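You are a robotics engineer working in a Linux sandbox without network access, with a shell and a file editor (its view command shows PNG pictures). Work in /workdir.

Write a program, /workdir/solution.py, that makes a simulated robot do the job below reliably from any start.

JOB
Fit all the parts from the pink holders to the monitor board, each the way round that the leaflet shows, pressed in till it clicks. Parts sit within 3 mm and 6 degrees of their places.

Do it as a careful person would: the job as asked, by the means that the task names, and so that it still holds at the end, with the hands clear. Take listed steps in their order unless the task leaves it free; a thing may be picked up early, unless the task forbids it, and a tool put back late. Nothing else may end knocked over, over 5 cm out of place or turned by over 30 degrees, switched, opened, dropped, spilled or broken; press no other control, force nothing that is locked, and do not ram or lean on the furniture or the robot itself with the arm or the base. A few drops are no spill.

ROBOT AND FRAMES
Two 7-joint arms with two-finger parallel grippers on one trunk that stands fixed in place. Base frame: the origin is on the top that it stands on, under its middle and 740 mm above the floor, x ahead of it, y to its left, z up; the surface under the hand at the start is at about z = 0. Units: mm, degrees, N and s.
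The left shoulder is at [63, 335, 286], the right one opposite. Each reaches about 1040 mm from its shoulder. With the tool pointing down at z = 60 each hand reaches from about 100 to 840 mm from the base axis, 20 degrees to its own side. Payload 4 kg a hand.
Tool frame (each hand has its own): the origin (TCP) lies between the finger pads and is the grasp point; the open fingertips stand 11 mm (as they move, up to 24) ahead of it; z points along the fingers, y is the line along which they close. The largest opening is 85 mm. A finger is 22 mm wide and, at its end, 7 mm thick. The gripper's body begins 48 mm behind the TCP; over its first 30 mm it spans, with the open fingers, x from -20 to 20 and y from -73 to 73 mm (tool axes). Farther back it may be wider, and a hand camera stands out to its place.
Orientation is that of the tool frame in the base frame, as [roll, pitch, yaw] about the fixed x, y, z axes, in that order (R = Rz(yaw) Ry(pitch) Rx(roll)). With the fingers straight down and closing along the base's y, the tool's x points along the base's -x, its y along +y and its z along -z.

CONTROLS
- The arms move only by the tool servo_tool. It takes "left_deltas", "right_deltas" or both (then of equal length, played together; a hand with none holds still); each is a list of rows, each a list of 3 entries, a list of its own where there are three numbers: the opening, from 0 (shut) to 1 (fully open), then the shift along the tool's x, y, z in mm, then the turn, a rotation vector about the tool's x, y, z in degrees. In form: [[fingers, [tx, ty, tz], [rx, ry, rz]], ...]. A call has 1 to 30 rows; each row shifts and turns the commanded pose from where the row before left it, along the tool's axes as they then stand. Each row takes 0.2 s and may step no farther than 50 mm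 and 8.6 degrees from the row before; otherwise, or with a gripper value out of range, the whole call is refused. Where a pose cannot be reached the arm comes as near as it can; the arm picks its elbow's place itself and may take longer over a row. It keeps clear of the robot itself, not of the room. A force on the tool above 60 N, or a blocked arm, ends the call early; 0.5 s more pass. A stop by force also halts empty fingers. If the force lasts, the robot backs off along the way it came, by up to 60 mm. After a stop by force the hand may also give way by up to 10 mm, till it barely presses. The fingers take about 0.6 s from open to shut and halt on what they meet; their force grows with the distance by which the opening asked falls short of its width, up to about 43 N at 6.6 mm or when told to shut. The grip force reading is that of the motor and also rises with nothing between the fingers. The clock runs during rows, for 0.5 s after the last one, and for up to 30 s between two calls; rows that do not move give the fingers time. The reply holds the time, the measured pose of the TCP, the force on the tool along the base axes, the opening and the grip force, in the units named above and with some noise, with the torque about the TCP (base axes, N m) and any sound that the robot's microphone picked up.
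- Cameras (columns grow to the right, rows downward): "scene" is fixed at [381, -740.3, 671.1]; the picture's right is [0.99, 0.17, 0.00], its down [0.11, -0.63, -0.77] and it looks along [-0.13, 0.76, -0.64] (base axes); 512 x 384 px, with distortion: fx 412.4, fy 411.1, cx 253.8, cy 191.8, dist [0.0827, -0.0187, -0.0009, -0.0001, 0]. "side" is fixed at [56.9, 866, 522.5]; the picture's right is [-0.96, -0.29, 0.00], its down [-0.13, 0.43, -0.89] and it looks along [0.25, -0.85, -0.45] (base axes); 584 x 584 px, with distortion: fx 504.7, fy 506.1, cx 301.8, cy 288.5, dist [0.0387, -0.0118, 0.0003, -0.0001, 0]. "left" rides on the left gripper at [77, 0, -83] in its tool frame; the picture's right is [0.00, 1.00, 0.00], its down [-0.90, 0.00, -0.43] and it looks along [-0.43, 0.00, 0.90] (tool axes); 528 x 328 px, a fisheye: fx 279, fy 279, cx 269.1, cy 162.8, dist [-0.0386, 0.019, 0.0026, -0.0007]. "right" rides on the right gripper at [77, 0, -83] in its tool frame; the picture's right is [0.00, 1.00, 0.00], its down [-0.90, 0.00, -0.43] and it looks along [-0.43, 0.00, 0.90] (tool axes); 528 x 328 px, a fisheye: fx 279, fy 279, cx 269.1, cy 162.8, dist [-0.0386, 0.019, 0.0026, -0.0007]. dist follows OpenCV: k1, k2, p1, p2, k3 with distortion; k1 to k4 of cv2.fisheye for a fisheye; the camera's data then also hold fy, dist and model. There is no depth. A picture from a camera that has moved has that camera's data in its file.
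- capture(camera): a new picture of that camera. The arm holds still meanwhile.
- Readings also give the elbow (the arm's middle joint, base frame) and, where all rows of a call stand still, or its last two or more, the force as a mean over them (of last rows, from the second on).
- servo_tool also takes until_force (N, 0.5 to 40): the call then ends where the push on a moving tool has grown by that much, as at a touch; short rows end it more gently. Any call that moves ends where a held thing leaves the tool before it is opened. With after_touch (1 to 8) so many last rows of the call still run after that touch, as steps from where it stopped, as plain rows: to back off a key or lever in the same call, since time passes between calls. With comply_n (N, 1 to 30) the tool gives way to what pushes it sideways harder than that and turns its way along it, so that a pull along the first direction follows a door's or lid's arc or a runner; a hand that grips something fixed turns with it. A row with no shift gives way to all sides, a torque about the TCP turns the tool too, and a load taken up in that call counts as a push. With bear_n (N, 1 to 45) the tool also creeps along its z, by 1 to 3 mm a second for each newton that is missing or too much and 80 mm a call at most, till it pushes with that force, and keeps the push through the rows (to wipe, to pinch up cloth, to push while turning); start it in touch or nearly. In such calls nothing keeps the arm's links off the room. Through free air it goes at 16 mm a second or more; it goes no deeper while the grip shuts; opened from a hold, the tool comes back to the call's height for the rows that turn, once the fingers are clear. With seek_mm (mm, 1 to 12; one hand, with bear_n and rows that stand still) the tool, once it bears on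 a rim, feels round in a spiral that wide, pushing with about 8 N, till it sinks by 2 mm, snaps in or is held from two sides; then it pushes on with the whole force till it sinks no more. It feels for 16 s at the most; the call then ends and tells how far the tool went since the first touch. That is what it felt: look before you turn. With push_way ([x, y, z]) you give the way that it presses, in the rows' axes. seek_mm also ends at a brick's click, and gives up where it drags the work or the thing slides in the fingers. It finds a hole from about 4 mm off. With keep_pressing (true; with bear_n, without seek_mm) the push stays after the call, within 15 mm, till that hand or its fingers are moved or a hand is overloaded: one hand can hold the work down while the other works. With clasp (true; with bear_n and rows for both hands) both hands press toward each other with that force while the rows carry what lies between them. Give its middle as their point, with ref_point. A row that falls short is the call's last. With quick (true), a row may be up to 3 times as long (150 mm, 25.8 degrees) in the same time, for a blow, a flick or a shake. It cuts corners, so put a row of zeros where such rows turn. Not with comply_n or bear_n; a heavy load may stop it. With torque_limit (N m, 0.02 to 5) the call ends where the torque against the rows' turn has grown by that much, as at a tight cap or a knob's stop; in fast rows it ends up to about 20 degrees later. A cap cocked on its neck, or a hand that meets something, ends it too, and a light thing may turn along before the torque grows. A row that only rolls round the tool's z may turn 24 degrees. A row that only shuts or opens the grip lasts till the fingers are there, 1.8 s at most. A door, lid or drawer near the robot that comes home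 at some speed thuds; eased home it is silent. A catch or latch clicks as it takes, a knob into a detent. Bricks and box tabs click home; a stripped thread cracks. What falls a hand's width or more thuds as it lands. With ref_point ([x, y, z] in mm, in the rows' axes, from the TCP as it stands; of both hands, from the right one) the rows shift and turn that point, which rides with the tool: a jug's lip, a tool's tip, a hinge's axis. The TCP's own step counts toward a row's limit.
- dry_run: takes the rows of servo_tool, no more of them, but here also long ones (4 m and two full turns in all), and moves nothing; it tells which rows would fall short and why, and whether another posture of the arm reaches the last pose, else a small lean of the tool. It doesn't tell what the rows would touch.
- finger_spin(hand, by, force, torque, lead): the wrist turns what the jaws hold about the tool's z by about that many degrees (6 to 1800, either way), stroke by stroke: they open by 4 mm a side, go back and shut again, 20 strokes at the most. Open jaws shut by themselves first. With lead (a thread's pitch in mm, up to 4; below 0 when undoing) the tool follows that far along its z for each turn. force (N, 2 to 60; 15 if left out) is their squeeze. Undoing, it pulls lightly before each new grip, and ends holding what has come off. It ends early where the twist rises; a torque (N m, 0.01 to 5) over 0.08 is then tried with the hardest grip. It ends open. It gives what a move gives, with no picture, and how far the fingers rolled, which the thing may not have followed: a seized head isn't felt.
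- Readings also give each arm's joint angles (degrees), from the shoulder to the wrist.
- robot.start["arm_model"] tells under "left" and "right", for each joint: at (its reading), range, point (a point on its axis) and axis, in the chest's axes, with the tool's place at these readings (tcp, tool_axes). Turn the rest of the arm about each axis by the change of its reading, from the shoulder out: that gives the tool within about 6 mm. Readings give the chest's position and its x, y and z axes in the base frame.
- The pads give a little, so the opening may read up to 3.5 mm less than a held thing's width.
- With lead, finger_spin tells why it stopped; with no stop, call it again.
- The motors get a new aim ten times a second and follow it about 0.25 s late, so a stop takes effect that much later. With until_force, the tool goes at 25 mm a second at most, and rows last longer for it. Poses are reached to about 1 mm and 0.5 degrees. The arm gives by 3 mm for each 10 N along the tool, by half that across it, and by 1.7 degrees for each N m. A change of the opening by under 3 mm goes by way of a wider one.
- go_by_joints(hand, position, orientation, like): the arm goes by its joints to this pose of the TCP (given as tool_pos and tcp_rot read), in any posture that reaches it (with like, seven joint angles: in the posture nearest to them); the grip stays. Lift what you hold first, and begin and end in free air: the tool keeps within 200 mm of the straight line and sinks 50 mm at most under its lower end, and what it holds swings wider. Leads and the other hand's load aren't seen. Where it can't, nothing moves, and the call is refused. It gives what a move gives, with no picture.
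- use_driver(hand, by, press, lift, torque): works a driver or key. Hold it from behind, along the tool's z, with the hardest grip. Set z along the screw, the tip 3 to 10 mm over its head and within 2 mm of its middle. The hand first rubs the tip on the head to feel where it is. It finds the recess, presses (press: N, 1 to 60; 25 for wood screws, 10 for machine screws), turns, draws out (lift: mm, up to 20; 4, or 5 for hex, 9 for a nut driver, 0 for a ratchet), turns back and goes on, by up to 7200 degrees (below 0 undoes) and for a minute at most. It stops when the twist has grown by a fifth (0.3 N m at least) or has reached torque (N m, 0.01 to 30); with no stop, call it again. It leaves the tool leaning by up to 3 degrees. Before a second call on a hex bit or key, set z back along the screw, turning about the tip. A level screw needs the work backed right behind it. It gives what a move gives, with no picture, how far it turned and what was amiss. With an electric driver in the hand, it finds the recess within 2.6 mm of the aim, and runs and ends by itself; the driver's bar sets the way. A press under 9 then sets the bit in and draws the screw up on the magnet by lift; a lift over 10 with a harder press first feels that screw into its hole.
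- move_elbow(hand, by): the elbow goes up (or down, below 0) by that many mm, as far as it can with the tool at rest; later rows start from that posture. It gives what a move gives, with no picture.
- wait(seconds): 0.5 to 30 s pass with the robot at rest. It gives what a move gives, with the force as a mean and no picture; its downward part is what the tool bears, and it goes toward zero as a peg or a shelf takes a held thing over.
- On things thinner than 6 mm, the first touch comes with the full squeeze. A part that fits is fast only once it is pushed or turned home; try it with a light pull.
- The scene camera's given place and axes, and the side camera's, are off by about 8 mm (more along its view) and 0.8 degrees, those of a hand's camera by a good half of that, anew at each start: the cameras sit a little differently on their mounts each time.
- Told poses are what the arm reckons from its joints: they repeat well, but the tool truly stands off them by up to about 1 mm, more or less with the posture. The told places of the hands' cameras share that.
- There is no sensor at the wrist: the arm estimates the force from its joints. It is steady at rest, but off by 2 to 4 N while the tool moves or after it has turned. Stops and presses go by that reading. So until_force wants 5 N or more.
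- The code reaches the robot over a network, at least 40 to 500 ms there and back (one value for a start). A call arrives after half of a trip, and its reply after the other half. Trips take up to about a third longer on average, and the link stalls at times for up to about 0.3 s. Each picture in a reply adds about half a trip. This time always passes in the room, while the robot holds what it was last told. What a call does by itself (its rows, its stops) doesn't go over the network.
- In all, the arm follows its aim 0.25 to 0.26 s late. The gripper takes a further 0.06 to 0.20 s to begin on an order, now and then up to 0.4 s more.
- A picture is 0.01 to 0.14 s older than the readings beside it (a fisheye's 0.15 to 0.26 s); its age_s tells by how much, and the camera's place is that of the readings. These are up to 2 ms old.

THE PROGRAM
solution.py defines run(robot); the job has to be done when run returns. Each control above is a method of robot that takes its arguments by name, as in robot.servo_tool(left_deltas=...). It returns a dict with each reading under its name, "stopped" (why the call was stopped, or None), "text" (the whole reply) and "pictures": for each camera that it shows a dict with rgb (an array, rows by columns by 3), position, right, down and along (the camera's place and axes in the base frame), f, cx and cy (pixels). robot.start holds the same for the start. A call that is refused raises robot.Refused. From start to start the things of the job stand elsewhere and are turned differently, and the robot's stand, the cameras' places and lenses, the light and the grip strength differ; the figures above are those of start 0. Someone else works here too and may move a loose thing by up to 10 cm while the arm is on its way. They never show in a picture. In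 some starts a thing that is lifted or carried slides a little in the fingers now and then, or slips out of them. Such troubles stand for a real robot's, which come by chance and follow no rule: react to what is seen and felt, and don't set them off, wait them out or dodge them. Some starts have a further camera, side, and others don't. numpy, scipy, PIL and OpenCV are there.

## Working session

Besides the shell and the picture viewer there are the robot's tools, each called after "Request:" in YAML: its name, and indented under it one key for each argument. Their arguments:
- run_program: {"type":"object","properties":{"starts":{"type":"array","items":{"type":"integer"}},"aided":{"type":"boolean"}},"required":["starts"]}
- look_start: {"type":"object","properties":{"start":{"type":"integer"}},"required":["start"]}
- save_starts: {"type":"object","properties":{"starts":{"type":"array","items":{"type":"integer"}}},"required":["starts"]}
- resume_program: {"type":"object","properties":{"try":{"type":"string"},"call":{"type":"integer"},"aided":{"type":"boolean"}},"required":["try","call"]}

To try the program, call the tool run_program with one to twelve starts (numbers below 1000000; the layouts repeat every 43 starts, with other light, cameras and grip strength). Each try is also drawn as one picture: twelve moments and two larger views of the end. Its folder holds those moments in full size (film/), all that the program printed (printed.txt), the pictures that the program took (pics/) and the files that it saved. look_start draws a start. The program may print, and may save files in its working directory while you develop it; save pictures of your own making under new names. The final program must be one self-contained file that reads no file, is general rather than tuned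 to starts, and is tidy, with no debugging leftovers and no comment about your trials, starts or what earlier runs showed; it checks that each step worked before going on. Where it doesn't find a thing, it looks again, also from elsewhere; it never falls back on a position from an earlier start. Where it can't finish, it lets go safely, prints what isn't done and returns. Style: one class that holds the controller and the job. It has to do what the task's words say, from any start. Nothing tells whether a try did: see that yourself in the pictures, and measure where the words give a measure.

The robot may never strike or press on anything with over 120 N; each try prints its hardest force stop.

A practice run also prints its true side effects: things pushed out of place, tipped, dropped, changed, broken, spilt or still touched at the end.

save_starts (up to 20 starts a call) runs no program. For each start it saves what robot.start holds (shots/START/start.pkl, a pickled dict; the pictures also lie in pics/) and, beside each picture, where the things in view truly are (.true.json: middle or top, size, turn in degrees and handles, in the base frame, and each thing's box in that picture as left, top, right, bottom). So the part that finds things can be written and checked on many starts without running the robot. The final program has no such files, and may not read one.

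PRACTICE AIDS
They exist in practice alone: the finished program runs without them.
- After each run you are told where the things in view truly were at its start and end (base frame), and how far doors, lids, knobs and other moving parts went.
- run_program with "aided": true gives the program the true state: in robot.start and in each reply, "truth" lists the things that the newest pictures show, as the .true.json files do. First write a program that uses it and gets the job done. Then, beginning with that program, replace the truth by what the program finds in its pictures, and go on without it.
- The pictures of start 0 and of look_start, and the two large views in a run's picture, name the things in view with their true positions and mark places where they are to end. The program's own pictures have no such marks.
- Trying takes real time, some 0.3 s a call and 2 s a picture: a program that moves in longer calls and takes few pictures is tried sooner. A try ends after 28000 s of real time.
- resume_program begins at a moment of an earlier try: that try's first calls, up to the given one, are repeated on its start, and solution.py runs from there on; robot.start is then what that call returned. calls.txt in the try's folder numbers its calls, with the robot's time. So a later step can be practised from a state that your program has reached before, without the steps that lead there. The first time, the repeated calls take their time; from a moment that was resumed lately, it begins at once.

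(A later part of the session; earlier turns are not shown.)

Request:
run_program:
  starts: [30,0]
  aided: true

```text
start 30: the program ran to its end; ended at 1188 s after 555 calls; force stops 0; side effects: none; picture: runs/017_start30/film.png
truly, at the start (base frame, mm): cell sensing card middle [332.0, 314.0, 26.0], turned -88.0 degrees; cell sensing card middle [433.0, -218.0, 26.0], turned 86.0 degrees; cell sensing card middle [371.0, -214.0, 26.0], turned -94.0 degrees; purple controller module middle [465.0, 409.0, 9.0], turned -102.0 degrees; display module middle [286.0, 397.0, 10.0], turned -179.0 degrees; red clock module middle [269.0, -327.0, 8.0], turned 170.0 degrees; round black buzzer middle [181.0, 138.0, 11.0], turned -76.0 degrees; silver knob middle [172.0, -40.0, 9.0], turned -91.0 degrees; blue relay middle [470.0, 36.0, 17.0], turned 131.0 degrees; blue relay middle [196.0, 90.0, 17.0], turned 139.0 degrees; red blade fuse middle [174.0, 323.0, 2.0], turned 99.0 degrees; yellow blade fuse middle [291.0, -236.0, 7.0], turned 101.0 degrees; green terminal plug middle [177.0, 8.0, 12.0], turned -110.0 degrees; orange terminal plug middle [468.0, 145.0, 12.0], turned -3.0 degrees; monitor main board middle [355.0, 55.0, 19.0], turned -90.0 degrees; door lever middle [772.0, 712.0, 281.0], turned to -0.0 degrees (shut 0.0, open 40.0)
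truly, at the end (base frame, mm): cell sensing card middle [305.0, 52.0, 36.0], turned -90.0 degrees; cell sensing card middle [361.0, 53.0, 36.0], turned -90.0 degrees; cell sensing card middle [333.0, 53.0, 36.0], turned -90.0 degrees; purple controller module middle [351.0, 128.0, 27.0], turned -90.0 degrees; display module middle [399.0, 116.0, 28.0], turned -90.0 degrees; red clock module middle [397.0, -34.0, 26.0], turned -90.0 degrees; round black buzzer middle [399.0, 10.0, 29.0], turned -90.0 degrees; silver knob middle [399.0, 50.0, 34.0], turned 16.0 degrees; blue relay middle [355.0, 3.0, 34.0], turned -91.0 degrees; blue relay middle [312.0, 2.0, 34.0], turned -90.0 degrees; red blade fuse middle [96.0, 366.0, 2.0], turned 100.0 degrees; yellow blade fuse middle [291.0, -236.0, 7.0], turned 101.0 degrees; green terminal plug middle [177.0, 8.0, 12.0], turned -110.0 degrees; orange terminal plug middle [468.0, 145.0, 12.0], turned -3.0 degrees; yellow banana plug middle [215.0, -466.0, 7.0], turned -90.0 degrees; red banana plug middle [255.0, -436.0, 7.0], turned -90.0 degrees
truly, parts that move: door lever turns from 0 (shut) to 40 (open) degrees: -0 at the start, -0 to -0 on the way, -0 at the end
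[440] red fuse: the fingers missed it
[452] red fuse: it is not where it was
[498] red fuse: the fingers cannot get at it
[507] red fuse: the fingers cannot get at it
[517] red fuse: the fingers cannot get at it
[526] red fuse: the fingers cannot get at it
[536] red fuse: the fingers cannot get at it
[545] red fuse: the fingers cannot get at it
[554] red fuse: the fingers cannot get at it
[555] Not fitted: red fuse, yellow fuse, orange plug, green plug.

start 0: the program ran to its end; ended at 1409 s after 696 calls; force stops 0; side effects: none; picture: runs/017_start0/film.png
truly, at the start (base frame, mm): cell sensing card middle [325.0, 327.0, 26.0], turned -90.0 degrees; cell sensing card middle [445.0, -203.0, 26.0], turned 94.0 degrees; cell sensing card middle [383.0, -207.0, 26.0], turned -86.0 degrees; purple controller module middle [369.0, 388.0, 9.0], turned 174.0 degrees; display module middle [543.0, 358.0, 10.0], turned 76.0 degrees; red clock module middle [481.0, -312.0, 8.0], turned 143.0 degrees; round black buzzer middle [179.0, 123.0, 11.0], turned 69.0 degrees; silver knob middle [356.0, -340.0, 9.0], turned 100.0 degrees; blue relay middle [185.0, 228.0, 17.0], turned 148.0 degrees; blue relay middle [285.0, -198.0, 22.0], turned -101.0 degrees; red blade fuse middle [68.0, 178.0, 2.0], turned -32.0 degrees; yellow blade fuse middle [475.0, 107.0, 2.0], turned 157.0 degrees; green terminal plug middle [482.0, -213.0, 17.0], turned -99.0 degrees; orange terminal plug middle [469.0, 154.0, 12.0], turned -16.0 degrees; pink parts holder middle [353.0, -169.0, 8.0], turned -86.0 degrees; pink parts holder middle [355.0, 287.0, 8.0], turned -90.0 degrees
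truly, at the end (base frame, mm): cell sensing card middle [303.0, 52.0, 36.0], turned -90.0 degrees; cell sensing card middle [359.0, 52.0, 36.0], turned -90.0 degrees; cell sensing card middle [331.0, 52.0, 36.0], turned -90.0 degrees; purple controller module middle [349.0, 128.0, 27.0], turned -90.0 degrees; display module middle [397.0, 115.0, 28.0], turned -90.0 degrees; red clock module middle [394.0, -35.0, 27.0], turned -90.0 degrees; round black buzzer middle [397.0, 9.0, 30.0], turned -90.0 degrees; silver knob middle [397.0, 49.0, 34.0], turned 162.0 degrees; blue relay middle [352.0, 1.0, 34.0], turned -91.0 degrees; blue relay middle [311.0, 2.0, 35.0], turned -91.0 degrees; red blade fuse middle [200.0, 147.0, 2.0], turned -90.0 degrees; yellow blade fuse middle [475.0, 107.0, 2.0], turned 157.0 degrees; green terminal plug middle [481.0, -216.0, 17.0], turned -100.0 degrees; orange terminal plug middle [469.0, 154.0, 12.0], turned -16.0 degrees; yellow banana plug middle [215.0, -466.0, 7.0], turned -90.0 degrees; red banana plug middle [255.0, -436.0, 7.0], turned -90.0 degrees
[241] clock: it has slid too far between the fingers
[272] clock: it has slid too far between the fingers
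[274] clock: it slipped out of the fingers
[332] buzzer: the hand has no room to put it there
[393] buzzer: it does not click in
[592] red fuse: it has slid too far between the fingers
[601] red fuse: the arm finds no way
[602] red fuse: it slipped out of the fingers
[633] red fuse: the arm finds no way
[645] red fuse: the arm finds no way
[654] red fuse: the arm finds no way
[662] red fuse: the arm finds no way
[694] red fuse: the arm finds no way
[696] Not fitted: red fuse, yellow fuse, orange plug, green plug.
```

```bash
cd /workdir; cat > tools/o.sh <<'E'
#!/bin/bash
# o.sh RUN FROM TO : condensed log between calls
awk -v a=$2 -v b=$3 '{n=substr($1,2)+0; if (n>=a && n<=b) print}' /workdir/runs/$1/out.txt | grep -v "${4:- go_by}" | sed -e 's/  */ /g' -e "s/row [0-9]* ([a-z]* hand): //" -e 's/the force on the tool changed.*/TOUCH/' | cut -c1-200
E
chmod +x tools/o.sh; grep -E "=====|!!|press|choose|real" runs/017_start30/out.txt | cut -c1-170 | sed -n 1,80p
```

```text
[0] ===== 0 card real 1 s
[74]    choose_grip direct True right cost 0.6 w 8 lean 0.0 tilts 0 0 open 22.0 tip [-0.  0. 25.] to [361.6  50.2  17.6] 0.2s
[94]    press True off [-0.4  1.1 -1. ] 5.8s
[96] ===== 1 card real 218 s
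[106]    choose_grip direct True right cost 0.8 w 8 lean 0.0 tilts 0 0 open 22.0 tip [-0.  0. 25.] to [332.9  50.6  17.6] 0.2s
[124]    press True off [1.  0.8 0.4] 8.3s
[126] ===== 2 card real 260 s
[136]    choose_grip direct True left cost 1.1 w 8 lean 0.0 tilts 0 0 open 22.0 tip [-0.  0. 25.] to [304.7  50.2  17.6] 0.3s
[156]    press True off [ 0.  -0.2 -0.6] 4.8s
[158] ===== 3 display real 300 s
[168]    choose_grip direct True left cost 1.3 w 36 lean -7.5 tilts 7 8 open 50.0 tip [0.7 0.  3.8] to [399.4 115.1  17.6] 0.2s
[186]    press True off [-0.3  1.8  1.7] 11.0s
[188] ===== 4 controller real 352 s
[198]    choose_grip direct True left cost 1.4 w 28 lean 0.0 tilts 0 0 open 42.0 tip [0.  0.  5.1] to [351.7 125.8  17.6] 0.4s
[216]    press True off [-0.2  0.5  0.6] 8.1s
[218] ===== 5 clock real 395 s
[228]    choose_grip direct True left cost 2.8 w 34 lean -30.0 tilts 1 30 open 48.0 tip [0.  3.8 5.3] to [397.6 -34.3  17.6] 0.3s
[253]    press True off [-2.1 -1.1  0.3] 9.3s
[255] ===== 6 buzzer real 451 s
[267]    choose_grip direct True left cost 1.7 w 22 lean -22.5 tilts 22 23 open 37.0 tip [3.5 0.  7.2] to [399.8   9.   17.6] 1.1s
[290]    press True off [ 0.3 -0.3  0.7] 4.3s
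[292] ===== 7 knob real 507 s
[302]    choose_grip direct True left cost 1.0 w 20 lean 0.0 tilts 0 0 open 34.0 tip [0.  0.  1.9] to [398.7  50.1  25.4] 1.0s
[319]    press True off [ 0.2 -0.6  0.3] 4.0s
[321] ===== 8 relay real 553 s
[331]    choose_grip direct True left cost 0.6 w 15 lean 0.0 tilts 0 0 open 30.0 tip [ 0.   0.  10.4] to [355.2   1.2  17.6] 0.2s
[349]    press False off [-0.9 -0.6  2.1] 16.1s
[356]    press False off [0.2 0.1 1.6] 17.5s
[363]    press True off [-0.   2.4 -1.8] 14.4s
[365] ===== 9 relay real 647 s
[375]    choose_grip direct True right cost 0.6 w 15 lean 0.0 tilts 0 0 open 30.0 tip [ 0.   0.  10.4] to [313.2   1.7  17.6] 0.2s
[397]    press False off [ 0.8 -2.   1.7] 16.8s
[404]    press False off [ 0.7 -1.3  2.2] 16.4s
[411]    press False off [ 0.2 -1.6  2.6] 17.5s
[418]    press True off [-0.6 -1.5 -0.1] 16.9s
[420] ===== 10 red fuse real 779 s
[430]    choose_grip direct True left cost 7.4 w 18 lean -30.0 tilts 60 30 open 33.0 tip [-0.  -8.3  9.6] to [354.6 -36.9  17.6] 1.0s
[440] !! red fuse: the fingers missed it
[440] ===== 10 red fuse real 802 s
[452] !! red fuse: it is not where it was
[452] ===== 10 red fuse real 817 s
[498]    choose_grip NONE 0.6s
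[498] !! red fuse: the fingers cannot get at it
[498] ===== 10 red fuse real 885 s
[507]    choose_grip NONE 0.6s
[507] !! red fuse: the fingers cannot get at it
[507] ===== 10 red fuse real 896 s
[517]    choose_grip NONE 0.6s
[517] !! red fuse: the fingers cannot get at it
[517] ===== 10 red fuse real 908 s
[526]    choose_grip NONE 0.5s
[526] !! red fuse: the fingers cannot get at it
[526] ===== 10 red fuse real 920 s
[536]    choose_grip NONE 0.5s
[536] !! red fuse: the fingers cannot get at it
[536] ===== 10 red fuse real 933 s
[545]    choose_grip NONE 0.5s
[545] !! red fuse: the fingers cannot get at it
[545] ===== 10 red fuse real 945 s
[554]    choose_grip NONE 0.5s
[554] !! red fuse: the fingers cannot get at it
[555] !! Not fitted: red fuse, yellow fuse, orange plug, green plug.
[555] real 957 s
```

View /workdir/runs/017_start30/film.png

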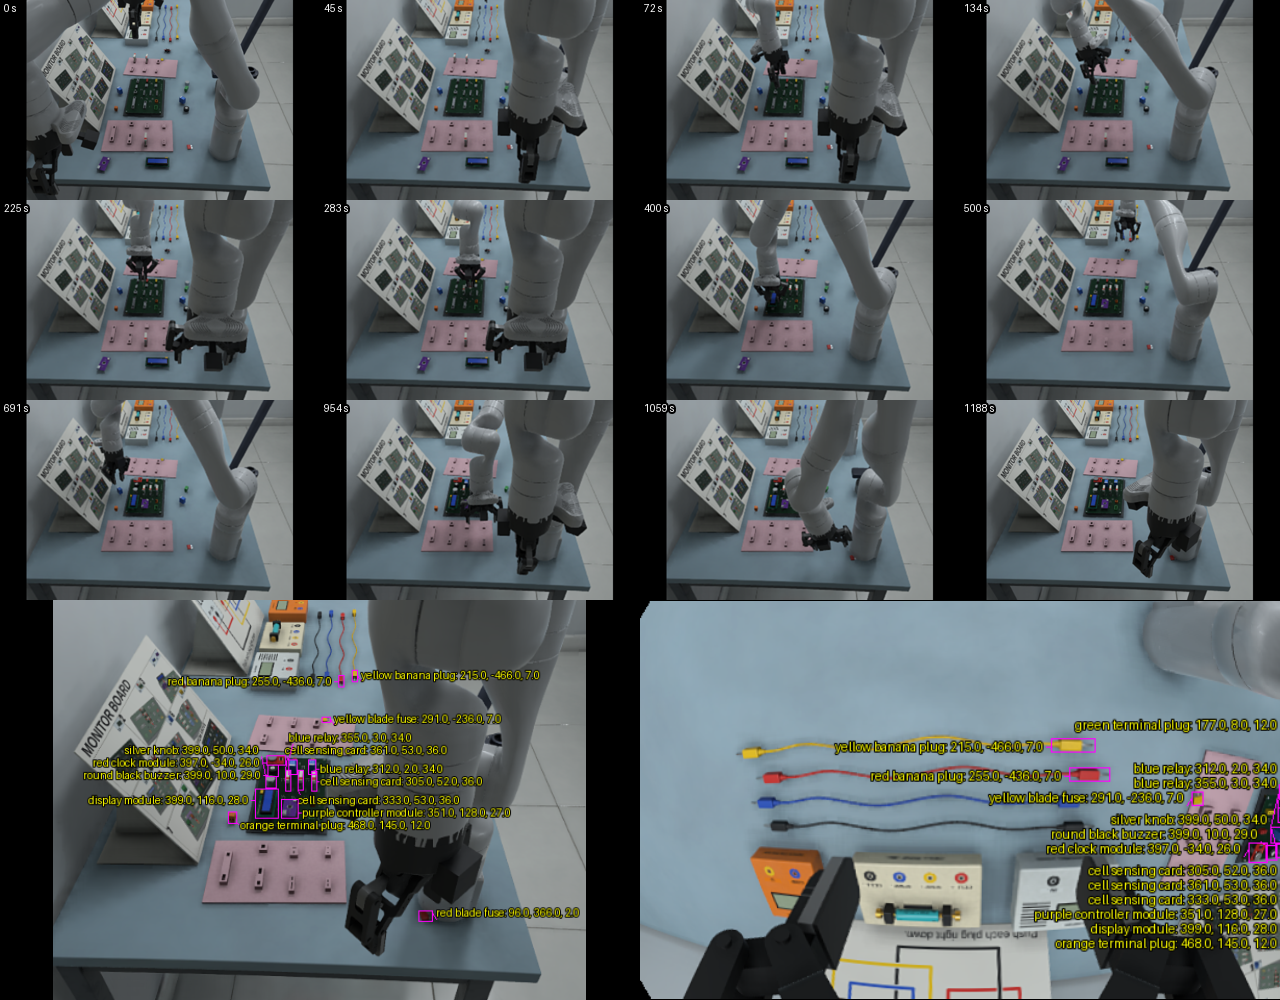

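```bash
cd /workdir && tools/o.sh 017_start30 331 364; tools/o.sh 017_start30 428 452 xxx
```

```text
[331] refit_board [355.2 55.2 0.4] [0.03, -0.19, -0.02] 0.3s
[331] fit_part relay q 1.23 e 0.67 [471. 36.4 16.3] yaw 131.4 tilt 0 | err [ 1. 0.4 -0.7] yaw 131.0 tilt 0 0.4s
[331] choose_grip direct True left cost 0.6 w 15 lean 0.0 tilts 0 0 open 30.0 tip [ 0. 0. 10.4] to [355.2 1.2 17.6] 0.2s
[332] servo l t 688.4 [482.0, 19.3, 102.2] F [-2.4, 0.5, 0.3] op 30.4 0.0 [-2.41, 0.42, 0.33] 
[335] track relay q 1.24 e 0.73 [471.3 36.6 16.3] yaw 132.0 tilt 0 | err [ 1.3 0.6 -0.7] yaw 131.0 tilt 0 moved [-0.1 -0.4 0. ] [-0. -0. 0.6] 0.1s
[336] servo l {'until_force': 7} t 693.1 [471.3, 35.9, 64.9] F [0.4, 1.7, 0.3] op 30.4 0.0 
[337] servo l {'until_force': 7} t 695.3 [471.1, 37.6, 34.9] F [-0.4, -0.8, 0.8] op 30.4 0.0 
[338] servo l t 697.0 [471.5, 37.8, 34.8] F [-0.6, -1.0, 0.4] op 15.7 9.3 [-0.68, -0.9, 0.67] 
[339] servo l t 699.5 [470.8, 37.7, 102.1] F [-0.3, -1.6, -0.6] op 15.7 9.3 [-0.37, -1.55, -0.44] 
[342] track relay q 0.99 e 0.65 [355.5 0.3 83.1] yaw -89.7 tilt 1 | err [ 0.5 -0.7 0.1] yaw -90.0 tilt 0 moved [ 1.1 -0.2 0.1] [-0. 0.7 0.4] 0.1s
[342] refit_board [355.3 55. 0.5] [-0.05, -0.0, -0.11] 0.1s
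[343] servo l {'until_force': 7} t 710.8 [353.7, 1.4, 64.4] F [0.7, -1.2, 0.7] op 15.7 9.3 
[344] servo l t 712.5 [353.9, 1.2, 65.5] F [0.3, -0.8, 0.5] op 15.7 23.1 [0.35, -0.81, 0.7] 
[346] track relay q 0.87 e 0.69 [354.5 1. 46.6] yaw -89.8 tilt 0 | err [ 0.5 0. -0.4] yaw -90.0 tilt 1 moved [-0.5 -0.1 -0.5] [-0.5 -0.1 0.4] 0.1s
[346] refit_board [355.4 55.7 1.1] [-0.02, 0.07, -0.13] 0.1s
[347] servo l t 715.1 [354.4, 1.9, 62.6] F [-0.1, -0.6, 0.8] op 15.7 23.7 [0.0, -0.76, 0.62] 
[347] seated [354.5 1.8 53.7] off [-0.1 0.1 8.9] [-0.1 0.4 0.3]
[348] servo l {'until_force': 6} t 717.6 [354.3, 1.2, 57.9] F [0.3, -0.6, -0.5] op 15.7 23.6 TOUCH
[349] servo l {'bear_n': 12, 'seek_mm': 3, 'push_way': [0.02, -0.01, 1.0]} t 728.3 [353.6, 1.2, 55.8] F [0.6, -0.2, 0.6] op 15.7 24.0 [-0.85, -0.67, 7.59] [-1.0, -0.3, -1.9] it sank and bears again, o
[349] press False off [-0.9 -0.6 2.1] 16.1s
[350] servo l t 729.5 [354.6, 1.5, 65.8] F [-0.7, -1.2, -0.7] op 15.7 24.0 [-0.83, -0.77, -0.64] 
[351] servo l {'until_force': 7} t 730.5 [354.2, 1.5, 65.6] F [0.0, 1.0, -0.3] op 15.7 23.8 
[353] track relay q 0.92 e 0.70 [355.2 1. 46.6] yaw -89.8 tilt 0 | err [ 0.2 -1. -0.4] yaw -91.0 tilt 1 moved [0.3 0.1 0. ] [-0. 0.5 0.1] 0.1s
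[353] refit_board [355.4 55.6 1.1] [-0.05, 0.03, -0.12] 0.1s
[354] servo l t 733.0 [354.5, 2.5, 63.3] F [0.2, 0.8, 0.6] op 15.7 23.8 [0.12, 0.84, 0.39] 
[354] seated [354.4 2.2 53.8] off [0.1 0.3 9.5] [ 0.2 0.3 -0.2]
[355] servo l {'until_force': 6} t 735.4 [354.6, 2.0, 58.0] F [0.3, -1.3, 0.4] op 15.7 23.9 TOUCH
[356] servo l {'bear_n': 12, 'seek_mm': 3, 'push_way': [0.02, -0.01, 1.0]} t 748.0 [354.6, 2.3, 55.4] F [0.3, 0.1, 0.2] op 15.7 23.9 [-0.91, -1.3, 7.89] [0.3, 0.3, -2.1] it sank and bears again, or is
[356] press False off [0.2 0.1 1.6] 17.5s
[357] servo l t 749.1 [354.7, 2.1, 65.8] F [0.2, -0.7, -0.6] op 15.7 23.9 [0.39, -0.01, -0.25] 
[358] servo l {'until_force': 7} t 750.1 [354.6, 2.1, 65.6] F [-0.1, -0.2, 0.1] op 15.7 24.0 
[360] track relay q 0.88 e 0.66 [355.4 1.4 46.7] yaw -90.1 tilt 0 | err [ 0.4 -0.6 -0.3] yaw -91.0 tilt 1 moved [ 0.1 -0.1 -0.1] [0. 0.4 0. ] 0.1s
[360] refit_board [355.3 55.6 1.3] [-0.07, 0.04, -0.12] 0.1s
[361] servo l t 752.6 [354.6, 2.4, 63.4] F [-0.2, -0.9, 0.7] op 15.7 23.7 [-0.15, -0.66, 0.52] 
[361] seated [354.4 2.5 54. ] off [ 0.2 -0.1 9.4] [ 0.2 -0. 0. ]
[362] servo l {'until_force': 6} t 755.1 [354.3, 1.7, 57.6] F [1.3, 0.4, 0.1] op 15.7 23.6 TOUCH
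[363] servo l {'bear_n': 12, 'seek_mm': 3, 'push_way': [0.03, -0.01, 1.0]} t 764.9 [354.4, 4.9, 52.2] F [1.2, 0.4, -0.1] op 15.7 23.3 [-0.91, 1.36, 7.77] [0.1, 2.9, -5.5] HEARD snap it sank and bears 
[363] press True off [-0. 2.4 -1.8] 14.4s
[364] servo l t 766.6 [354.4, 4.9, 52.2] F [0.2, 0.9, 0.1] op 30.4 0.0 [0.52, 0.73, 0.13] 
[428] go_by r t 916.5 [233.2, 345.7, 88.2] F [-0.6, 0.5, 0.0] op 84.8 0.1 [76 67 0 32 0 81 38]
[430] fit_part red fuse q 1.00 e 0.70 [172.7 322. 2. ] yaw 99.4 tilt 90 | err [-1.3 -1. 0. ] yaw 99.0 tilt 88 0.3s
[430] choose_grip direct True left cost 7.4 w 18 lean -30.0 tilts 60 30 open 33.0 tip [-0. -8.3 9.6] to [354.6 -36.9 17.6] 1.0s
[431] go_by r t 922.0 [583.7, -231.3, 326.0] F [1.7, 1.1, 0.4] op 84.8 0.1 [48 34 44 68 2 81 10]
[432] go_by r t 924.9 [179.6, -600.1, 319.6] F [0.1, 2.5, 0.4] op 84.8 0.0 [ 7 -8 66 107 7 76 -32]
[433] servo l t 927.1 [180.4, 600.1, 320.0] F [3.0, 2.5, -0.7] op 33.6 0.0 [2.82, 2.41, -0.65] 
[434] go_by l t 931.1 [194.0, 325.8, 88.3] F [2.0, 3.1, 0.2] op 33.6 0.0 [ 15 55 30 116 -17 78 -158]
[436] track red fuse q 1.40 e 0.70 [173.8 322.3 2. ] yaw -80.6 tilt 90 | err [-0.2 -0.7 0. ] yaw 99.0 tilt 88 moved [-0.1 -0. 1.1] [0. 0. 0.] 0.1s
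[437] servo l {'until_force': 7} t 934.8 [193.9, 325.5, 52.6] F [-0.5, -0.2, 0.1] op 33.6 0.1 
[438] servo l {'until_force': 7} t 937.0 [194.8, 325.7, 22.5] F [0.5, 0.6, 1.0] op 33.6 0.2 
[439] servo l t 938.9 [194.8, 325.7, 22.5] F [0.2, 0.4, 0.4] op 15.7 0.1 [0.28, 0.54, 0.57] 
[440] servo l t 940.7 [194.8, 325.7, 22.5] F [0.1, 0.6, 0.5] op 33.6 0.1 [0.23, 0.53, 0.44] 
[440] !! red fuse: the fingers missed it
[440] ===== 10 red fuse real 802 s
[441] servo l t 944.1 [195.2, 326.2, 88.1] F [0.8, 0.9, 0.2] op 33.6 0.0 [0.75, 0.99, 0.6] 
[442] go_by l t 947.8 [179.6, 600.2, 320.1] F [1.2, -1.7, 0.3] op 33.6 0.0 [ 5 -7 65 107 7 76 -122]
[443] go_by r t 951.0 [546.5, -278.8, 325.2] F [-0.7, 0.9, -1.6] op 84.8 0.0 [36 22 29 80 6 74 -4]
[444] go_by r t 953.3 [274.1, 273.4, 87.5] F [1.9, 1.6, 0.8] op 84.8 0.1 [70 57 -1 56 1 68 26]
[447] go_by r t 958.6 [190.2, 209.7, 88.3] F [1.7, 0.5, -0.5] op 84.8 0.1 [71 46 -9 80 8 54 74]
[450] go_by r t 963.0 [223.7, 358.6, 87.9] F [-1.0, 2.8, -1.1] op 84.8 0.1 [ 82 70 28 27 -27 85 58]
[452] fit_part red fuse q -0.31 e 0.01 [189.4 311.4 9.6] yaw 47.5 tilt 75 | err [ 93.4 -54.6 7.6] yaw 100.0 tilt 88 0.3s
[452] !! red fuse: it is not where it was
[452] ===== 10 red fuse real 817 s
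```

```bash
cd /workdir && grep -E "=====|!!|press|choose|real" runs/017_start0/out.txt | cut -c1-170 | sed -n 1,90p
```

```text
[0] ===== 0 card real 1 s
[71]    choose_grip direct True right cost 0.6 w 8 lean 0.0 tilts 0 0 open 22.0 tip [-0.  0. 25.] to [361.5  50.5  17.6] 0.2s
[91]    press True off [ 0.4 -0.2 -1.7] 3.8s
[93] ===== 1 card real 214 s
[103]    choose_grip direct True right cost 1.1 w 8 lean 0.0 tilts 1 0 open 22.0 tip [-0.  0. 31.] to [334.1  51.   17.6] 0.4s
[121]    press True off [-0.3  1.1 -0.8] 8.4s
[123] ===== 2 card real 262 s
[133]    choose_grip direct True left cost 1.3 w 8 lean 0.0 tilts 0 0 open 22.0 tip [ 0. -0. 31.] to [306.1  51.3  17.6] 0.5s
[153]    press True off [ 0.5  0.5 -0.2] 4.3s
[155] ===== 3 display real 302 s
[165]    choose_grip direct True left cost 0.9 w 36 lean 0.0 tilts 0 0 open 50.0 tip [0.  0.  2.2] to [399.5 114.3  17.6] 0.2s
[185]    press True off [0.3 0.9 1.9] 14.5s
[187] ===== 4 controller real 362 s
[197]    choose_grip direct True left cost 1.2 w 52 lean 0.0 tilts 0 0 open 66.0 tip [0.  0.  2.1] to [350.7 125.5  17.6] 0.5s
[215]    press True off [ 0.9 -0.1 -0.7] 5.5s
[217] ===== 5 clock real 406 s
[228]    choose_grip direct True right cost 2.5 w 34 lean -15.0 tilts 14 15 open 48.0 tip [0.  1.1 4.1] to [397.7 -35.1  17.6] 0.4s
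[241] !! clock: it has slid too far between the fingers
[247] ===== 5 clock real 455 s
[259]    choose_grip direct True right cost 6.1 w 34 lean 52.5 tilts 24 52 open 48.0 tip [ 0.   6.7 10.2] to [397.  -33.8  17.6] 0.5s
[272] !! clock: it has slid too far between the fingers
[274] !! clock: it slipped out of the fingers
[274] ===== 5 clock real 496 s
[284]    choose_grip direct True left cost 4.8 w 38 lean 7.5 tilts 45 8 open 46.0 tip [ 5.6 -0.   9.6] to [398.1 -33.   17.6] 0.6s
[307]    press True off [ 0.6 -1.1  0.8] 5.6s
[309] ===== 6 buzzer real 550 s
[319]    choose_grip direct True left cost 1.7 w 22 lean -22.5 tilts 22 23 open 37.0 tip [5.3 0.  8. ] to [399.1   8.7  17.6] 1.1s
[332] !! buzzer: the hand has no room to put it there
[338] ===== 6 buzzer real 585 s
[348]    choose_grip direct True right cost 1.7 w 22 lean -22.5 tilts 13 22 open 37.0 tip [1.6 0.  6.5] to [399.1   8.7  17.6] 1.0s
[371]    press False off [0.6 1.  1.3] 5.8s
[378]    press False off [1.2 1.7 1.7] 5.1s
[385]    press False off [1.2 0.4 1.8] 5.9s
[392]    press False off [1.3 0.5 2. ] 6.6s
[393] !! buzzer: it does not click in
[399] ===== 6 buzzer real 673 s
[409]    choose_grip direct True left cost 2.2 w 22 lean -30.0 tilts 30 30 open 37.0 tip [5.5 0.  8.3] to [398.3   8.5  17.6] 1.1s
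[435]    press False off [-1.7 -0.3  6. ] 9.1s
[442]    press True off [-1.2  0.6  1.5] 11.5s
[444] ===== 7 knob real 745 s
[454]    choose_grip direct True right cost 1.1 w 20 lean 0.0 tilts 0 0 open 34.0 tip [0.  0.  1.9] to [398.   48.2  25.4] 1.0s
[473]    press True off [0.2 0.1 0.8] 3.8s
[475] ===== 8 relay real 788 s
[485]    choose_grip direct True right cost 0.7 w 15 lean 0.0 tilts 0 0 open 30.0 tip [ 0.   0.  10.4] to [354.4   0.4  17.6] 0.2s
[503]    press True off [-2.1 -1.8 -1.4] 12.8s
[505] ===== 9 relay real 840 s
[515]    choose_grip direct True left cost 0.6 w 15 lean 0.0 tilts 0 0 open 30.0 tip [ 0.   0.  10.4] to [312.2   2.2  17.6] 0.2s
[535]    press True off [-0.1 -0.5 -0.2] 22.2s
[537] ===== 10 red fuse real 900 s
[552]    choose_grip direct False right cost 2.7 w 18 lean 90.0 tilts 0 0 open 33.0 tip [-0.  -1.  12.8] to [150.5 250.    2. ] 2.5s
[566] ===== 10 red fuse real 944 s
[577]    choose_grip direct True left cost 7.3 w 18 lean -30.0 tilts 60 30 open 33.0 tip [-0.  -8.3  9.6] to [352.  -38.5  17.6] 0.9s
[592] !! red fuse: it has slid too far between the fingers
[601] !! red fuse: the arm finds no way
[602] !! red fuse: it slipped out of the fingers
[602] ===== 10 red fuse real 990 s
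[614]    choose_grip direct True right cost 7.7 w 18 lean -30.0 tilts 60 30 open 27.0 tip [-0.  -8.3  9.6] to [352.1 -38.   17.6] 1.1s
[633] !! red fuse: the arm finds no way
[645] !! red fuse: the arm finds no way
[654] !! red fuse: the arm finds no way
[662] !! red fuse: the arm finds no way
[672] ===== 10 red fuse real 1047 s
[683]    choose_grip direct True right cost 8.2 w 18 lean -30.0 tilts 60 30 open 33.0 tip [-0.  -8.3  9.6] to [352.1 -38.   17.6] 1.0s
[694] !! red fuse: the arm finds no way
[696] !! Not fitted: red fuse, yellow fuse, orange plug, green plug.
[696] real 1071 s
```

```bash
cd /workdir && tools/o.sh 017_start0 226 308
```

```text
[228] fit_part clock q 1.23 e 0.74 [ 481.6 -313. 8.3] yaw 143.6 tilt 29 | err [ 0.6 -1. 0.3] yaw 143.0 tilt 29 0.7s
[228] track green plug q 0.78 e 0.43 [ 480.9 -215.1 16.1] yaw 120.1 tilt 78 | err [-0.1 -1.1 -0.9] yaw -100.0 tilt 0 moved [-2. 1.7 -3.2] [-8.3 -7.5 10.2] 0.2s
[228] choose_grip direct True right cost 2.5 w 34 lean -15.0 tilts 14 15 open 48.0 tip [0. 1.1 4.1] to [397.7 -35.1 17.6] 0.4s
[229] servo r t 514.4 [389.0, -246.7, 94.1] F [3.1, 0.8, -2.0] op 48.5 0.0 [3.59, 0.54, -1.88] 
[233] track clock q 1.11 e 0.63 [ 481.7 -312.6 8.3] yaw 143.4 tilt 29 | err [ 0.7 -0.6 0.3] yaw 143.0 tilt 29 moved [ 0.1 -0.3 -0.2] [-0. 0.1 -0.2] 0.1s
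[234] servo r {'until_force': 7} t 526.4 [479.3, -316.0, 57.4] F [1.3, 1.5, -1.7] op 48.5 0.0 
[235] servo r {'until_force': 7} t 528.6 [479.1, -316.4, 26.7] F [-1.0, -1.7, -0.2] op 48.5 0.1 
[236] servo r t 530.6 [479.1, -316.5, 26.7] F [-1.3, -1.0, -0.9] op 34.0 20.5 [-0.96, -1.07, -0.52] 
[237] servo r t 533.2 [478.6, -316.9, 94.0] F [-1.2, -1.1, 0.5] op 34.0 20.4 [-0.64, -1.52, 0.78] 
[241] track clock q 0.72 e 0.43 [397.4 -34.5 74.8] yaw -89.8 tilt 1 | err [ 0.4 -0.5 -0.2] yaw -90.0 tilt 0 moved [-0.6 -0.2 0. ] [ 0.6 0. -0.1] 0.1s
[241] refit_board [354.5 55. -0.5] [-0.55, -0.19, 0.28] 0.1s
[241] !! clock: it has slid too far between the fingers
[244] servo r {'until_force': 7} t 552.1 [561.5, -238.8, 34.0] F [-0.6, 1.3, -0.6] op 34.0 20.5 
[245] servo r {'until_force': 5} t 554.8 [562.0, -240.1, 26.9] F [-1.5, 0.4, 4.2] op 34.0 20.1 
[246] servo r t 556.6 [561.8, -240.1, 25.4] F [-1.0, 0.7, 1.4] op 47.9 0.1 [-0.7, 0.39, 2.15] 
[247] servo r t 559.1 [561.8, -240.7, 90.5] F [-0.3, 0.4, 0.9] op 47.9 0.0 [-0.59, -0.18, 1.51] 
[247] ===== 5 clock real 455 s
[248] servo r t 562.2 [561.6, -240.6, 135.7] F [-1.0, -2.7, 1.3] op 47.9 0.1 [-0.54, -1.6, 1.28] 
[249] servo r t 564.2 [561.6, -240.6, 135.6] F [-1.4, -3.2, -0.2] op 85.2 0.1 [-1.39, -3.07, 0.31] 
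[259] fit_part clock q 1.05 e 0.65 [ 551.6 -233.6 8.3] yaw 60.2 tilt 29 | err [ 0.6 -0.6 0.3] yaw 60.0 tilt 29 0.5s
[259] spot_part clock q 1.05 e 0.65 [ 551.6 -233.6 8.3] yaw 60.2 tilt 29 | err [ 0.6 -0.6 0.3] yaw 60.0 tilt 29 0.9s
[259] track green plug q 0.79 e 0.35 [ 480.8 -215. 16.5] yaw 123.4 tilt 81 | err [-0.2 -1. -0.5] yaw -100.0 tilt 0 moved [-0.4 0.2 0.1] [ 4.6 2.1 -0.6] 0.2s
[259] choose_grip direct True right cost 6.1 w 34 lean 52.5 tilts 24 52 open 48.0 tip [ 0. 6.7 10.2] to [397. -33.8 17.6] 0.5s
[260] servo r t 583.2 [660.6, -286.3, 94.7] F [1.0, -1.1, 0.1] op 47.9 0.0 [0.35, -1.13, -0.19] 
[263] track clock q 1.38 e 0.73 [ 551. -233.8 8.3] yaw 60.2 tilt 29 | err [ 0. -0.8 0.3] yaw 60.0 tilt 29 moved [-0.4 0.3 0.2] [-0. -0. 0.] 0.2s
[264] servo r {'until_force': 7} t 592.7 [552.8, -234.6, 58.0] F [1.6, -1.0, 2.8] op 47.9 0.0 
[265] servo r {'until_force': 7} t 594.7 [553.4, -235.1, 28.4] F [0.2, -0.3, -2.5] op 47.9 0.1 
[266] servo r t 596.8 [553.3, -234.2, 28.3] F [-0.9, 0.8, -2.1] op 34.0 17.3 [-0.53, 0.88, -2.17] 
[267] servo r t 600.0 [553.3, -235.4, 125.1] F [0.5, 1.2, -4.6] op 34.0 16.6 [0.1, 1.03, -4.14] 
[272] track clock q 1.10 e 0.62 [396.7 -34.4 76.1] yaw -90.0 tilt 2 | err [0.7 0.6 1.1] yaw -90.0 tilt 1 moved [0.6 0. 0.9] [-2.1 0.5 -0.4] 0.1s
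[272] refit_board [356.1 56. -0.4] [0.11, -0.33, -0.01] 0.1s
[272] !! clock: it has slid too far between the fingers
[274] !! clock: it slipped out of the fingers
[274] ===== 5 clock real 496 s
[275] servo r t 623.7 [448.5, -204.2, 115.4] F [-1.0, -0.6, -2.7] op 85.2 0.1 [-0.85, -0.36, -2.72] 
[284] fit_part clock q 0.99 e 0.72 [ 432.5 -206.4 17.9] yaw 2.6 tilt 39 | err [ 0.5 -0.4 -1.1] yaw 2.0 tilt 37 1.2s
[284] spot_part clock q 0.99 e 0.72 [ 432.5 -206.4 17.9] yaw 2.6 tilt 39 | err [ 0.5 -0.4 -1.1] yaw 2.0 tilt 37 1.5s
[284] track green plug q 0.66 e 0.33 [ 482.8 -215.5 17.1] yaw -13.5 tilt 91 | err [ 1.8 -1.5 0.1] yaw -100.0 tilt 0 moved [-1.2 -1.7 -0.1] [ 1.9 13. -14. ] 0.2s
[284] choose_grip direct True left cost 4.8 w 38 lean 7.5 tilts 45 8 open 46.0 tip [ 5.6 -0. 9.6] to [398.1 -33. 17.6] 0.6s
[286] servo l t 643.4 [180.1, 599.9, 320.1] F [2.2, -1.6, 3.8] op 46.4 0.0 [2.46, -1.91, 3.25] 
[290] track clock q 1.31 e 0.74 [ 432.1 -207.5 17.9] yaw 2.6 tilt 39 | err [ 0.1 -1.5 -1.1] yaw 2.0 tilt 37 moved [-0.4 -1.1 -0.2] [-0. 0. -0.1] 0.1s
[291] servo l {'until_force': 7} t 655.0 [424.2, -188.7, 66.3] F [-1.4, -1.3, 2.5] op 46.4 0.1 
[292] servo l {'until_force': 7} t 657.1 [421.2, -198.8, 38.0] F [1.4, 1.0, -0.6] op 46.4 0.0 
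[293] servo l t 658.9 [421.1, -198.6, 38.1] F [-1.4, 1.3, 0.0] op 38.1 20.0 [-0.81, 1.56, 0.06] 
[294] servo l t 661.5 [421.6, -198.9, 101.9] F [0.8, 1.3, -0.9] op 38.1 18.9 [-0.2, 1.41, -0.9] 
[300] track clock q 0.87 e 0.61 [398.4 -33.4 74.9] yaw -90.0 tilt 3 | err [ 0.4 -0.4 -1.1] yaw -90.0 tilt 2 moved [ 0.1 0.3 -0.2] [ 0.2 2.7 -0.1] 0.1s
[300] refit_board [354.9 54.4 -0.3] [0.12, -0.04, 0.27] 0.1s
[301] servo l {'until_force': 7} t 671.8 [397.0, -34.7, 62.5] F [-1.6, 2.5, 0.5] op 38.1 20.0 
[302] servo l t 673.6 [397.0, -34.7, 62.6] F [-1.4, 2.5, 0.3] op 38.1 41.1 [-1.64, 2.18, 0.32] 
[304] track clock q 0.90 e 0.62 [397.7 -34.8 38.2] yaw -89.3 tilt 2 | err [ 0.7 -0.8 -0.8] yaw -90.0 tilt 2 moved [0.6 0.3 0.5] [0.3 1.9 0.7] 0.1s
[304] refit_board [354.9 54.6 -0.6] [0.51, -0.02, 0.16] 0.1s
[305] servo l t 676.2 [396.9, -33.3, 59.7] F [-0.8, 4.8, -0.9] op 38.1 41.6 [-0.68, 3.78, -0.68] 
[305] seated [396.5 -33.4 49.9] off [0.4 0.1 9.8] [0. 0.1 0.1]
[306] servo l {'until_force': 6} t 678.1 [397.0, -33.9, 56.4] F [-1.0, -2.7, 2.2] op 38.1 41.6 TOUCH
[307] servo l {'bear_n': 12, 'seek_mm': 3, 'push_way': [-0.22, -0.01, 0.98]} t 681.3 [397.1, -34.5, 50.7] F [0.0, -3.4, 1.4] op 38.1 41.6 [-1.25, -2.2, 8.03] [0.2, -0.5, -4.2] HEARD snap it sank and b
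[307] press True off [ 0.6 -1.1 0.8] 5.6s
[308] servo l t 683.1 [397.1, -34.5, 50.7] F [0.1, -2.1, 1.1] op 51.7 0.1 [-0.05, -2.3, 0.9] 
```

```bash
cd /workdir && tools/o.sh 017_start0 552 634 xxxx | grep -v "go_by"; grep REFUSED runs/017_start0/out.txt | cut -c1-330 | head -20
```

```text
[552] fit_part red fuse q 1.15 e 0.61 [ 69.3 179.1 2. ] yaw 147.5 tilt 90 | err [ 1.3 1.1 -0. ] yaw -32.0 tilt 88 0.3s
[552] choose_grip direct False right cost 2.7 w 18 lean 90.0 tilts 0 0 open 33.0 tip [-0. -1. 12.8] to [150.5 250. 2. ] 2.5s
[553] servo r t 1178.0 [144.4, 92.9, 87.6] F [0.3, 4.2, 1.3] op 33.7 0.1 [0.14, 4.25, 0.45] 
[556] track red fuse q 1.02 e 0.47 [ 69.2 178.9 2. ] yaw -32.3 tilt 90 | err [ 1.2 0.9 -0. ] yaw -32.0 tilt 88 moved [ 0. -0. 0.2] [-0. 0.3 0. ] 0.1s
[557] servo r {'until_force': 7} t 1184.5 [67.7, 176.2, 54.6] F [-1.8, 0.1, -0.1] op 33.7 0.0 
[558] servo r {'until_force': 7} t 1186.5 [67.5, 176.3, 25.5] F [-0.5, -0.4, 0.9] op 33.7 0.1 
[559] servo r t 1188.3 [67.6, 176.4, 25.7] F [-1.6, -1.7, 0.6] op 19.2 20.9 [-1.25, -1.59, 0.61] 
[560] servo r t 1190.9 [67.4, 175.7, 93.0] F [-0.5, -0.4, 0.3] op 19.2 20.7 [-0.36, -0.31, -0.06] 
[563] servo r {'until_force': 7} t 1207.2 [163.1, 249.3, 33.6] F [-0.1, -1.1, -0.4] op 19.2 20.3 
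[564] servo r {'until_force': 5} t 1209.8 [162.7, 251.2, 25.7] F [-1.1, 1.7, 2.8] op 19.2 21.5 
[565] servo r t 1211.6 [162.9, 250.8, 24.9] F [-0.1, 1.4, -1.7] op 33.2 0.0 [-0.81, 1.54, -0.55] 
[566] servo r t 1214.2 [163.4, 250.2, 90.7] F [-0.6, 1.3, -1.1] op 33.2 0.0 [-1.29, 1.06, -0.7] 
[566] ===== 10 red fuse real 944 s
[567] servo r t 1217.4 [163.4, 250.1, 90.5] F [-0.7, 0.7, 0.1] op 85.2 0.0 [-0.81, 1.22, 0.02] 
[577] fit_part red fuse q 1.21 e 0.70 [159.4 251.2 2. ] yaw -90.3 tilt 90 | err [ 0.4 0.2 -0. ] yaw 90.0 tilt 88 0.3s
[577] spot_part red fuse q 1.21 e 0.70 [159.4 251.2 2. ] yaw -90.3 tilt 90 | err [ 0.4 0.2 -0. ] yaw 90.0 tilt 88 0.5s
[577] choose_grip direct True left cost 7.3 w 18 lean -30.0 tilts 60 30 open 33.0 tip [-0. -8.3 9.6] to [352. -38.5 17.6] 0.9s
[580] servo l t 1245.7 [180.8, 600.4, 320.1] F [-1.9, 1.3, -5.7] op 33.2 0.0 [-2.47, 1.39, -5.76] 
[583] track red fuse q 1.40 e 0.72 [157.7 249.6 2. ] yaw -90.0 tilt 90 | err [-1.3 -1.4 -0. ] yaw 90.0 tilt 88 moved [ 1.6 -0. -1.7] [-0. -0.3 -0. ] 0.0s
[584] servo l {'until_force': 7} t 1253.1 [179.0, 250.8, 52.0] F [0.0, -2.6, 1.5] op 33.2 0.2 
[585] servo l {'until_force': 7} t 1255.1 [178.2, 248.8, 22.5] F [1.7, -0.4, -0.5] op 33.2 0.2 
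[586] servo l t 1257.1 [178.2, 248.8, 22.7] F [1.1, -0.5, -1.3] op 19.2 20.3 [1.33, -0.56, -1.38] 
[587] servo l t 1259.7 [178.3, 249.1, 89.6] F [2.8, 2.0, -0.9] op 19.2 20.7 [2.66, 1.51, -0.17] 
[592] track red fuse q 0.82 e 0.67 [352.2 -38.3 76.6] yaw 89.7 tilt 5 | err [ 0.2 -0.3 -0.4] yaw -90.0 tilt 3 moved [ 0.2 0.3 -0. ] [ 4.8 -0.1 -0.1] 0.1s
[592] refit_board [352.7 55. -0.2] [0.18, -0.1, -0.38] 0.1s
[592] !! red fuse: it has slid too far between the fingers
[601] !! red fuse: the arm finds no way
[602] !! red fuse: it slipped out of the fingers
[602] ===== 10 red fuse real 990 s
[614] fit_part red fuse q 1.19 e 0.64 [200.7 311.4 2. ] yaw 27.3 tilt 90 | err [ 0.7 1.4 -0. ] yaw 27.0 tilt 88 0.3s
[614] spot_part red fuse q 1.19 e 0.64 [200.7 311.4 2. ] yaw 27.3 tilt 90 | err [ 0.7 1.4 -0. ] yaw 27.0 tilt 88 0.6s
[614] choose_grip direct True right cost 7.7 w 18 lean -30.0 tilts 60 30 open 27.0 tip [-0. -8.3 9.6] to [352.1 -38. 17.6] 1.1s
[615] servo r t 1309.5 [226.7, 306.8, 90.7] F [-1.0, 2.3, -0.2] op 85.2 0.0 [-1.0, 1.7, -0.39] 
[616] servo r t 1311.7 [226.7, 306.7, 90.5] F [-0.9, 1.6, -0.7] op 26.9 0.1 [-0.89, 1.92, -0.59] 
[621] track red fuse q 1.12 e 0.53 [200.7 310.3 2. ] yaw -152.5 tilt 90 | err [ 0.7 0.3 -0. ] yaw 27.0 tilt 88 moved [0.5 0. 1. ] [-0. -0.1 0. ] 0.0s
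[622] servo r {'until_force': 7} t 1324.8 [211.6, 291.3, 51.5] F [1.1, 1.0, -0.2] op 26.9 0.1 
[623] servo r {'until_force': 7} t 1326.8 [210.9, 291.2, 22.2] F [0.4, 0.3, 0.3] op 26.9 0.0 
[624] servo r t 1329.4 [210.5, 291.3, 22.4] F [0.5, 0.4, 0.3] op 19.2 20.7 [-0.34, 0.2, 0.55] 
[625] servo r t 1332.0 [210.6, 292.0, 89.7] F [-1.2, -0.5, -1.4] op 19.2 20.5 [-1.45, -0.64, -1.62] 
[633] !! red fuse: the arm finds no way
[295] REFUSED go_by_joints it found no way there; nothing moved [397.9944703460619, -34.820880603417635, 99.73305451444438] [35.71952335850216, 36.19844389215078, -12.359032373471592, 99.01352214340682, 2.8098898376622117, 39.90945950353881, 42.961103003451655]
[296] REFUSED go_by_joints it found no way there; nothing moved [376.4524762190542, -152.76896998898007, 117.39413665765838] [41.74158293908374, 36.75200924834442, -12.240359747302819, 99.80594526629295, -14.474869989025393, 23.871624648564932, 35.01490650432666]
[594] REFUSED go_by_joints it found no way there; nothing moved [180.3777915305779, -45.44193306056353, 88.17129847563109] [103.29314052527985, 61.45446132564882, 0.0, 87.27317081065098, 41.24850002762858, 88.0141308962452, -157.8468311434074]
[595] REFUSED go_by_joints it found no way there; nothing moved [180.3777915305779, -45.44193306056353, 88.17129847563109] [121.89480726657217, 66.41247036913705, 32.76813062234379, 87.27317081065092, 19.44833284156485, 76.07914243556723, -137.51731940247117]
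[597] REFUSED go_by_joints it found no way there; nothing moved [180.3777915305779, -45.44193306056353, 88.17129847563109] [103.29314052527985, 61.45446132564882, 0.0, 87.27317081065098, 41.24850002762858, 88.0141308962452, -157.8468311434074]
[599] REFUSED go_by_joints it found no way there; nothing moved [180.3777915305779, -45.44193306056353, 88.17129847563109] [103.29314052527985, 61.45446132564882, 0.0, 87.27317081065098, 41.24850002762858, 88.0141308962452, -157.8468311434074]
[600] REFUSED go_by_joints it found no way there; nothing moved [197.0468249248068, -25.361620876181632, 122.95848447076904] [105.21650544974568, 56.003753540590026, 9.049304836267083, 90.28472848187039, 34.53773855120994, 85.14176795331144, -149.90881548162056]
[601] REFUSED go_by_joints it found no way there; nothing moved [195.57678114281285, -20.019733348790453, 117.3130397501148] [110.05511605702685, 57.53398354321263, 17.83872281572107, 90.31425079171095, 28.431842591025003, 81.9145358559827, -144.46239394373927]
[626] REFUSED go_by_joints it found no way there; nothing moved [300.0, -130.0, 145.0] [4.999041009045186, 19.170037739702934, -43.95389141946339, 124.27748899052432, 19.395671353646634, 43.33874584358611, 28.314933615867574]
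[628] REFUSED go_by_joints it found no way there; nothing moved [300.0, -130.0, 145.0] [19.968861770662926, 16.067341978067077, -24.538295752840895, 124.27748899052426, 9.994337879417088, 41.47506590583711, -51.177505278543606]
[629] REFUSED go_by_joints it found no way there; nothing moved [300.0, -130.0, 145.0] [4.999041009045158, 19.170037739702934, -43.95389141946342, 124.27748899052432, 19.395671353646634, 43.33874584358611, -61.6850663841324]
[630] REFUSED go_by_joints it found no way there; nothing moved [300.0, -130.0, 145.0] [-10.168507210700596, 28.310540158271948, -68.1891749659348, 124.27748899052426, 35.02443219107005, 50.10085505155399, 10.406993625105002]
[632] REFUSED go_by_joints it found no way there; nothing moved [300.0, -130.0, 145.0] [4.999041009045158, 19.170037739702934, -43.95389141946342, 124.27748899052432, 19.395671353646634, 43.33874584358611, -61.6850663841324]
[633] REFUSED go_by_joints it found no way there; nothing moved [300.0, -130.0, 145.0] [-4.491865850228038, 23.430190847616814, -57.94061870790301, 124.27748899052426, 27.794341461426058, 46.27740963898529, -71.20879894601606]
[634] REFUSED go_by_joints it found no way there; nothing moved [301.1262527425591, 251.4087643105898, 115.00115629287309] [64.71872402716349, 43.497525011184166, -21.718859423268526, 93.58823634502846, 67.46542656060717, 40.01761498058198, -93.02922633756256]
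[637] REFUSED go_by_joints it found no way there; nothing moved [181.14447692495412, 147.55997713606, 89.4000653070247] [101.54723736012375, 56.795640985043406, -8.941658224105424, 94.81274816367511, 65.79390847627627, 77.44451667635485, -153.85954771754166]
[639] REFUSED go_by_joints it found no way there; nothing moved [181.14447692495412, 147.55997713606, 89.4000653070247] [101.54723736012375, 56.795640985043406, -8.941658224105424, 94.81274816367511, 65.79390847627627, 77.44451667635485, -153.85954771754166]
[641] REFUSED go_by_joints it found no way there; nothing moved [181.14447692495412, 147.55997713606, 89.4000653070247] [101.54723736012375, 56.795640985043406, -8.941658224105424, 94.81274816367511, 65.79390847627627, 77.44451667635485, -153.85954771754166]
[643] REFUSED go_by_joints it found no way there; nothing moved [181.14447692495412, 147.55997713606, 89.4000653070247] [101.54723736012375, 56.795640985043406, -8.941658224105424, 94.81274816367511, 65.79390847627627, 77.44451667635485, -153.85954771754166]
[645] REFUSED go_by_joints it found no way there; nothing moved [181.14447692495412, 147.55997713606, 89.4000653070247] [101.54723736012375, 56.795640985043406, -8.941658224105424, 94.81274816367511, 65.79390847627627, 77.44451667635485, -153.85954771754166]
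```

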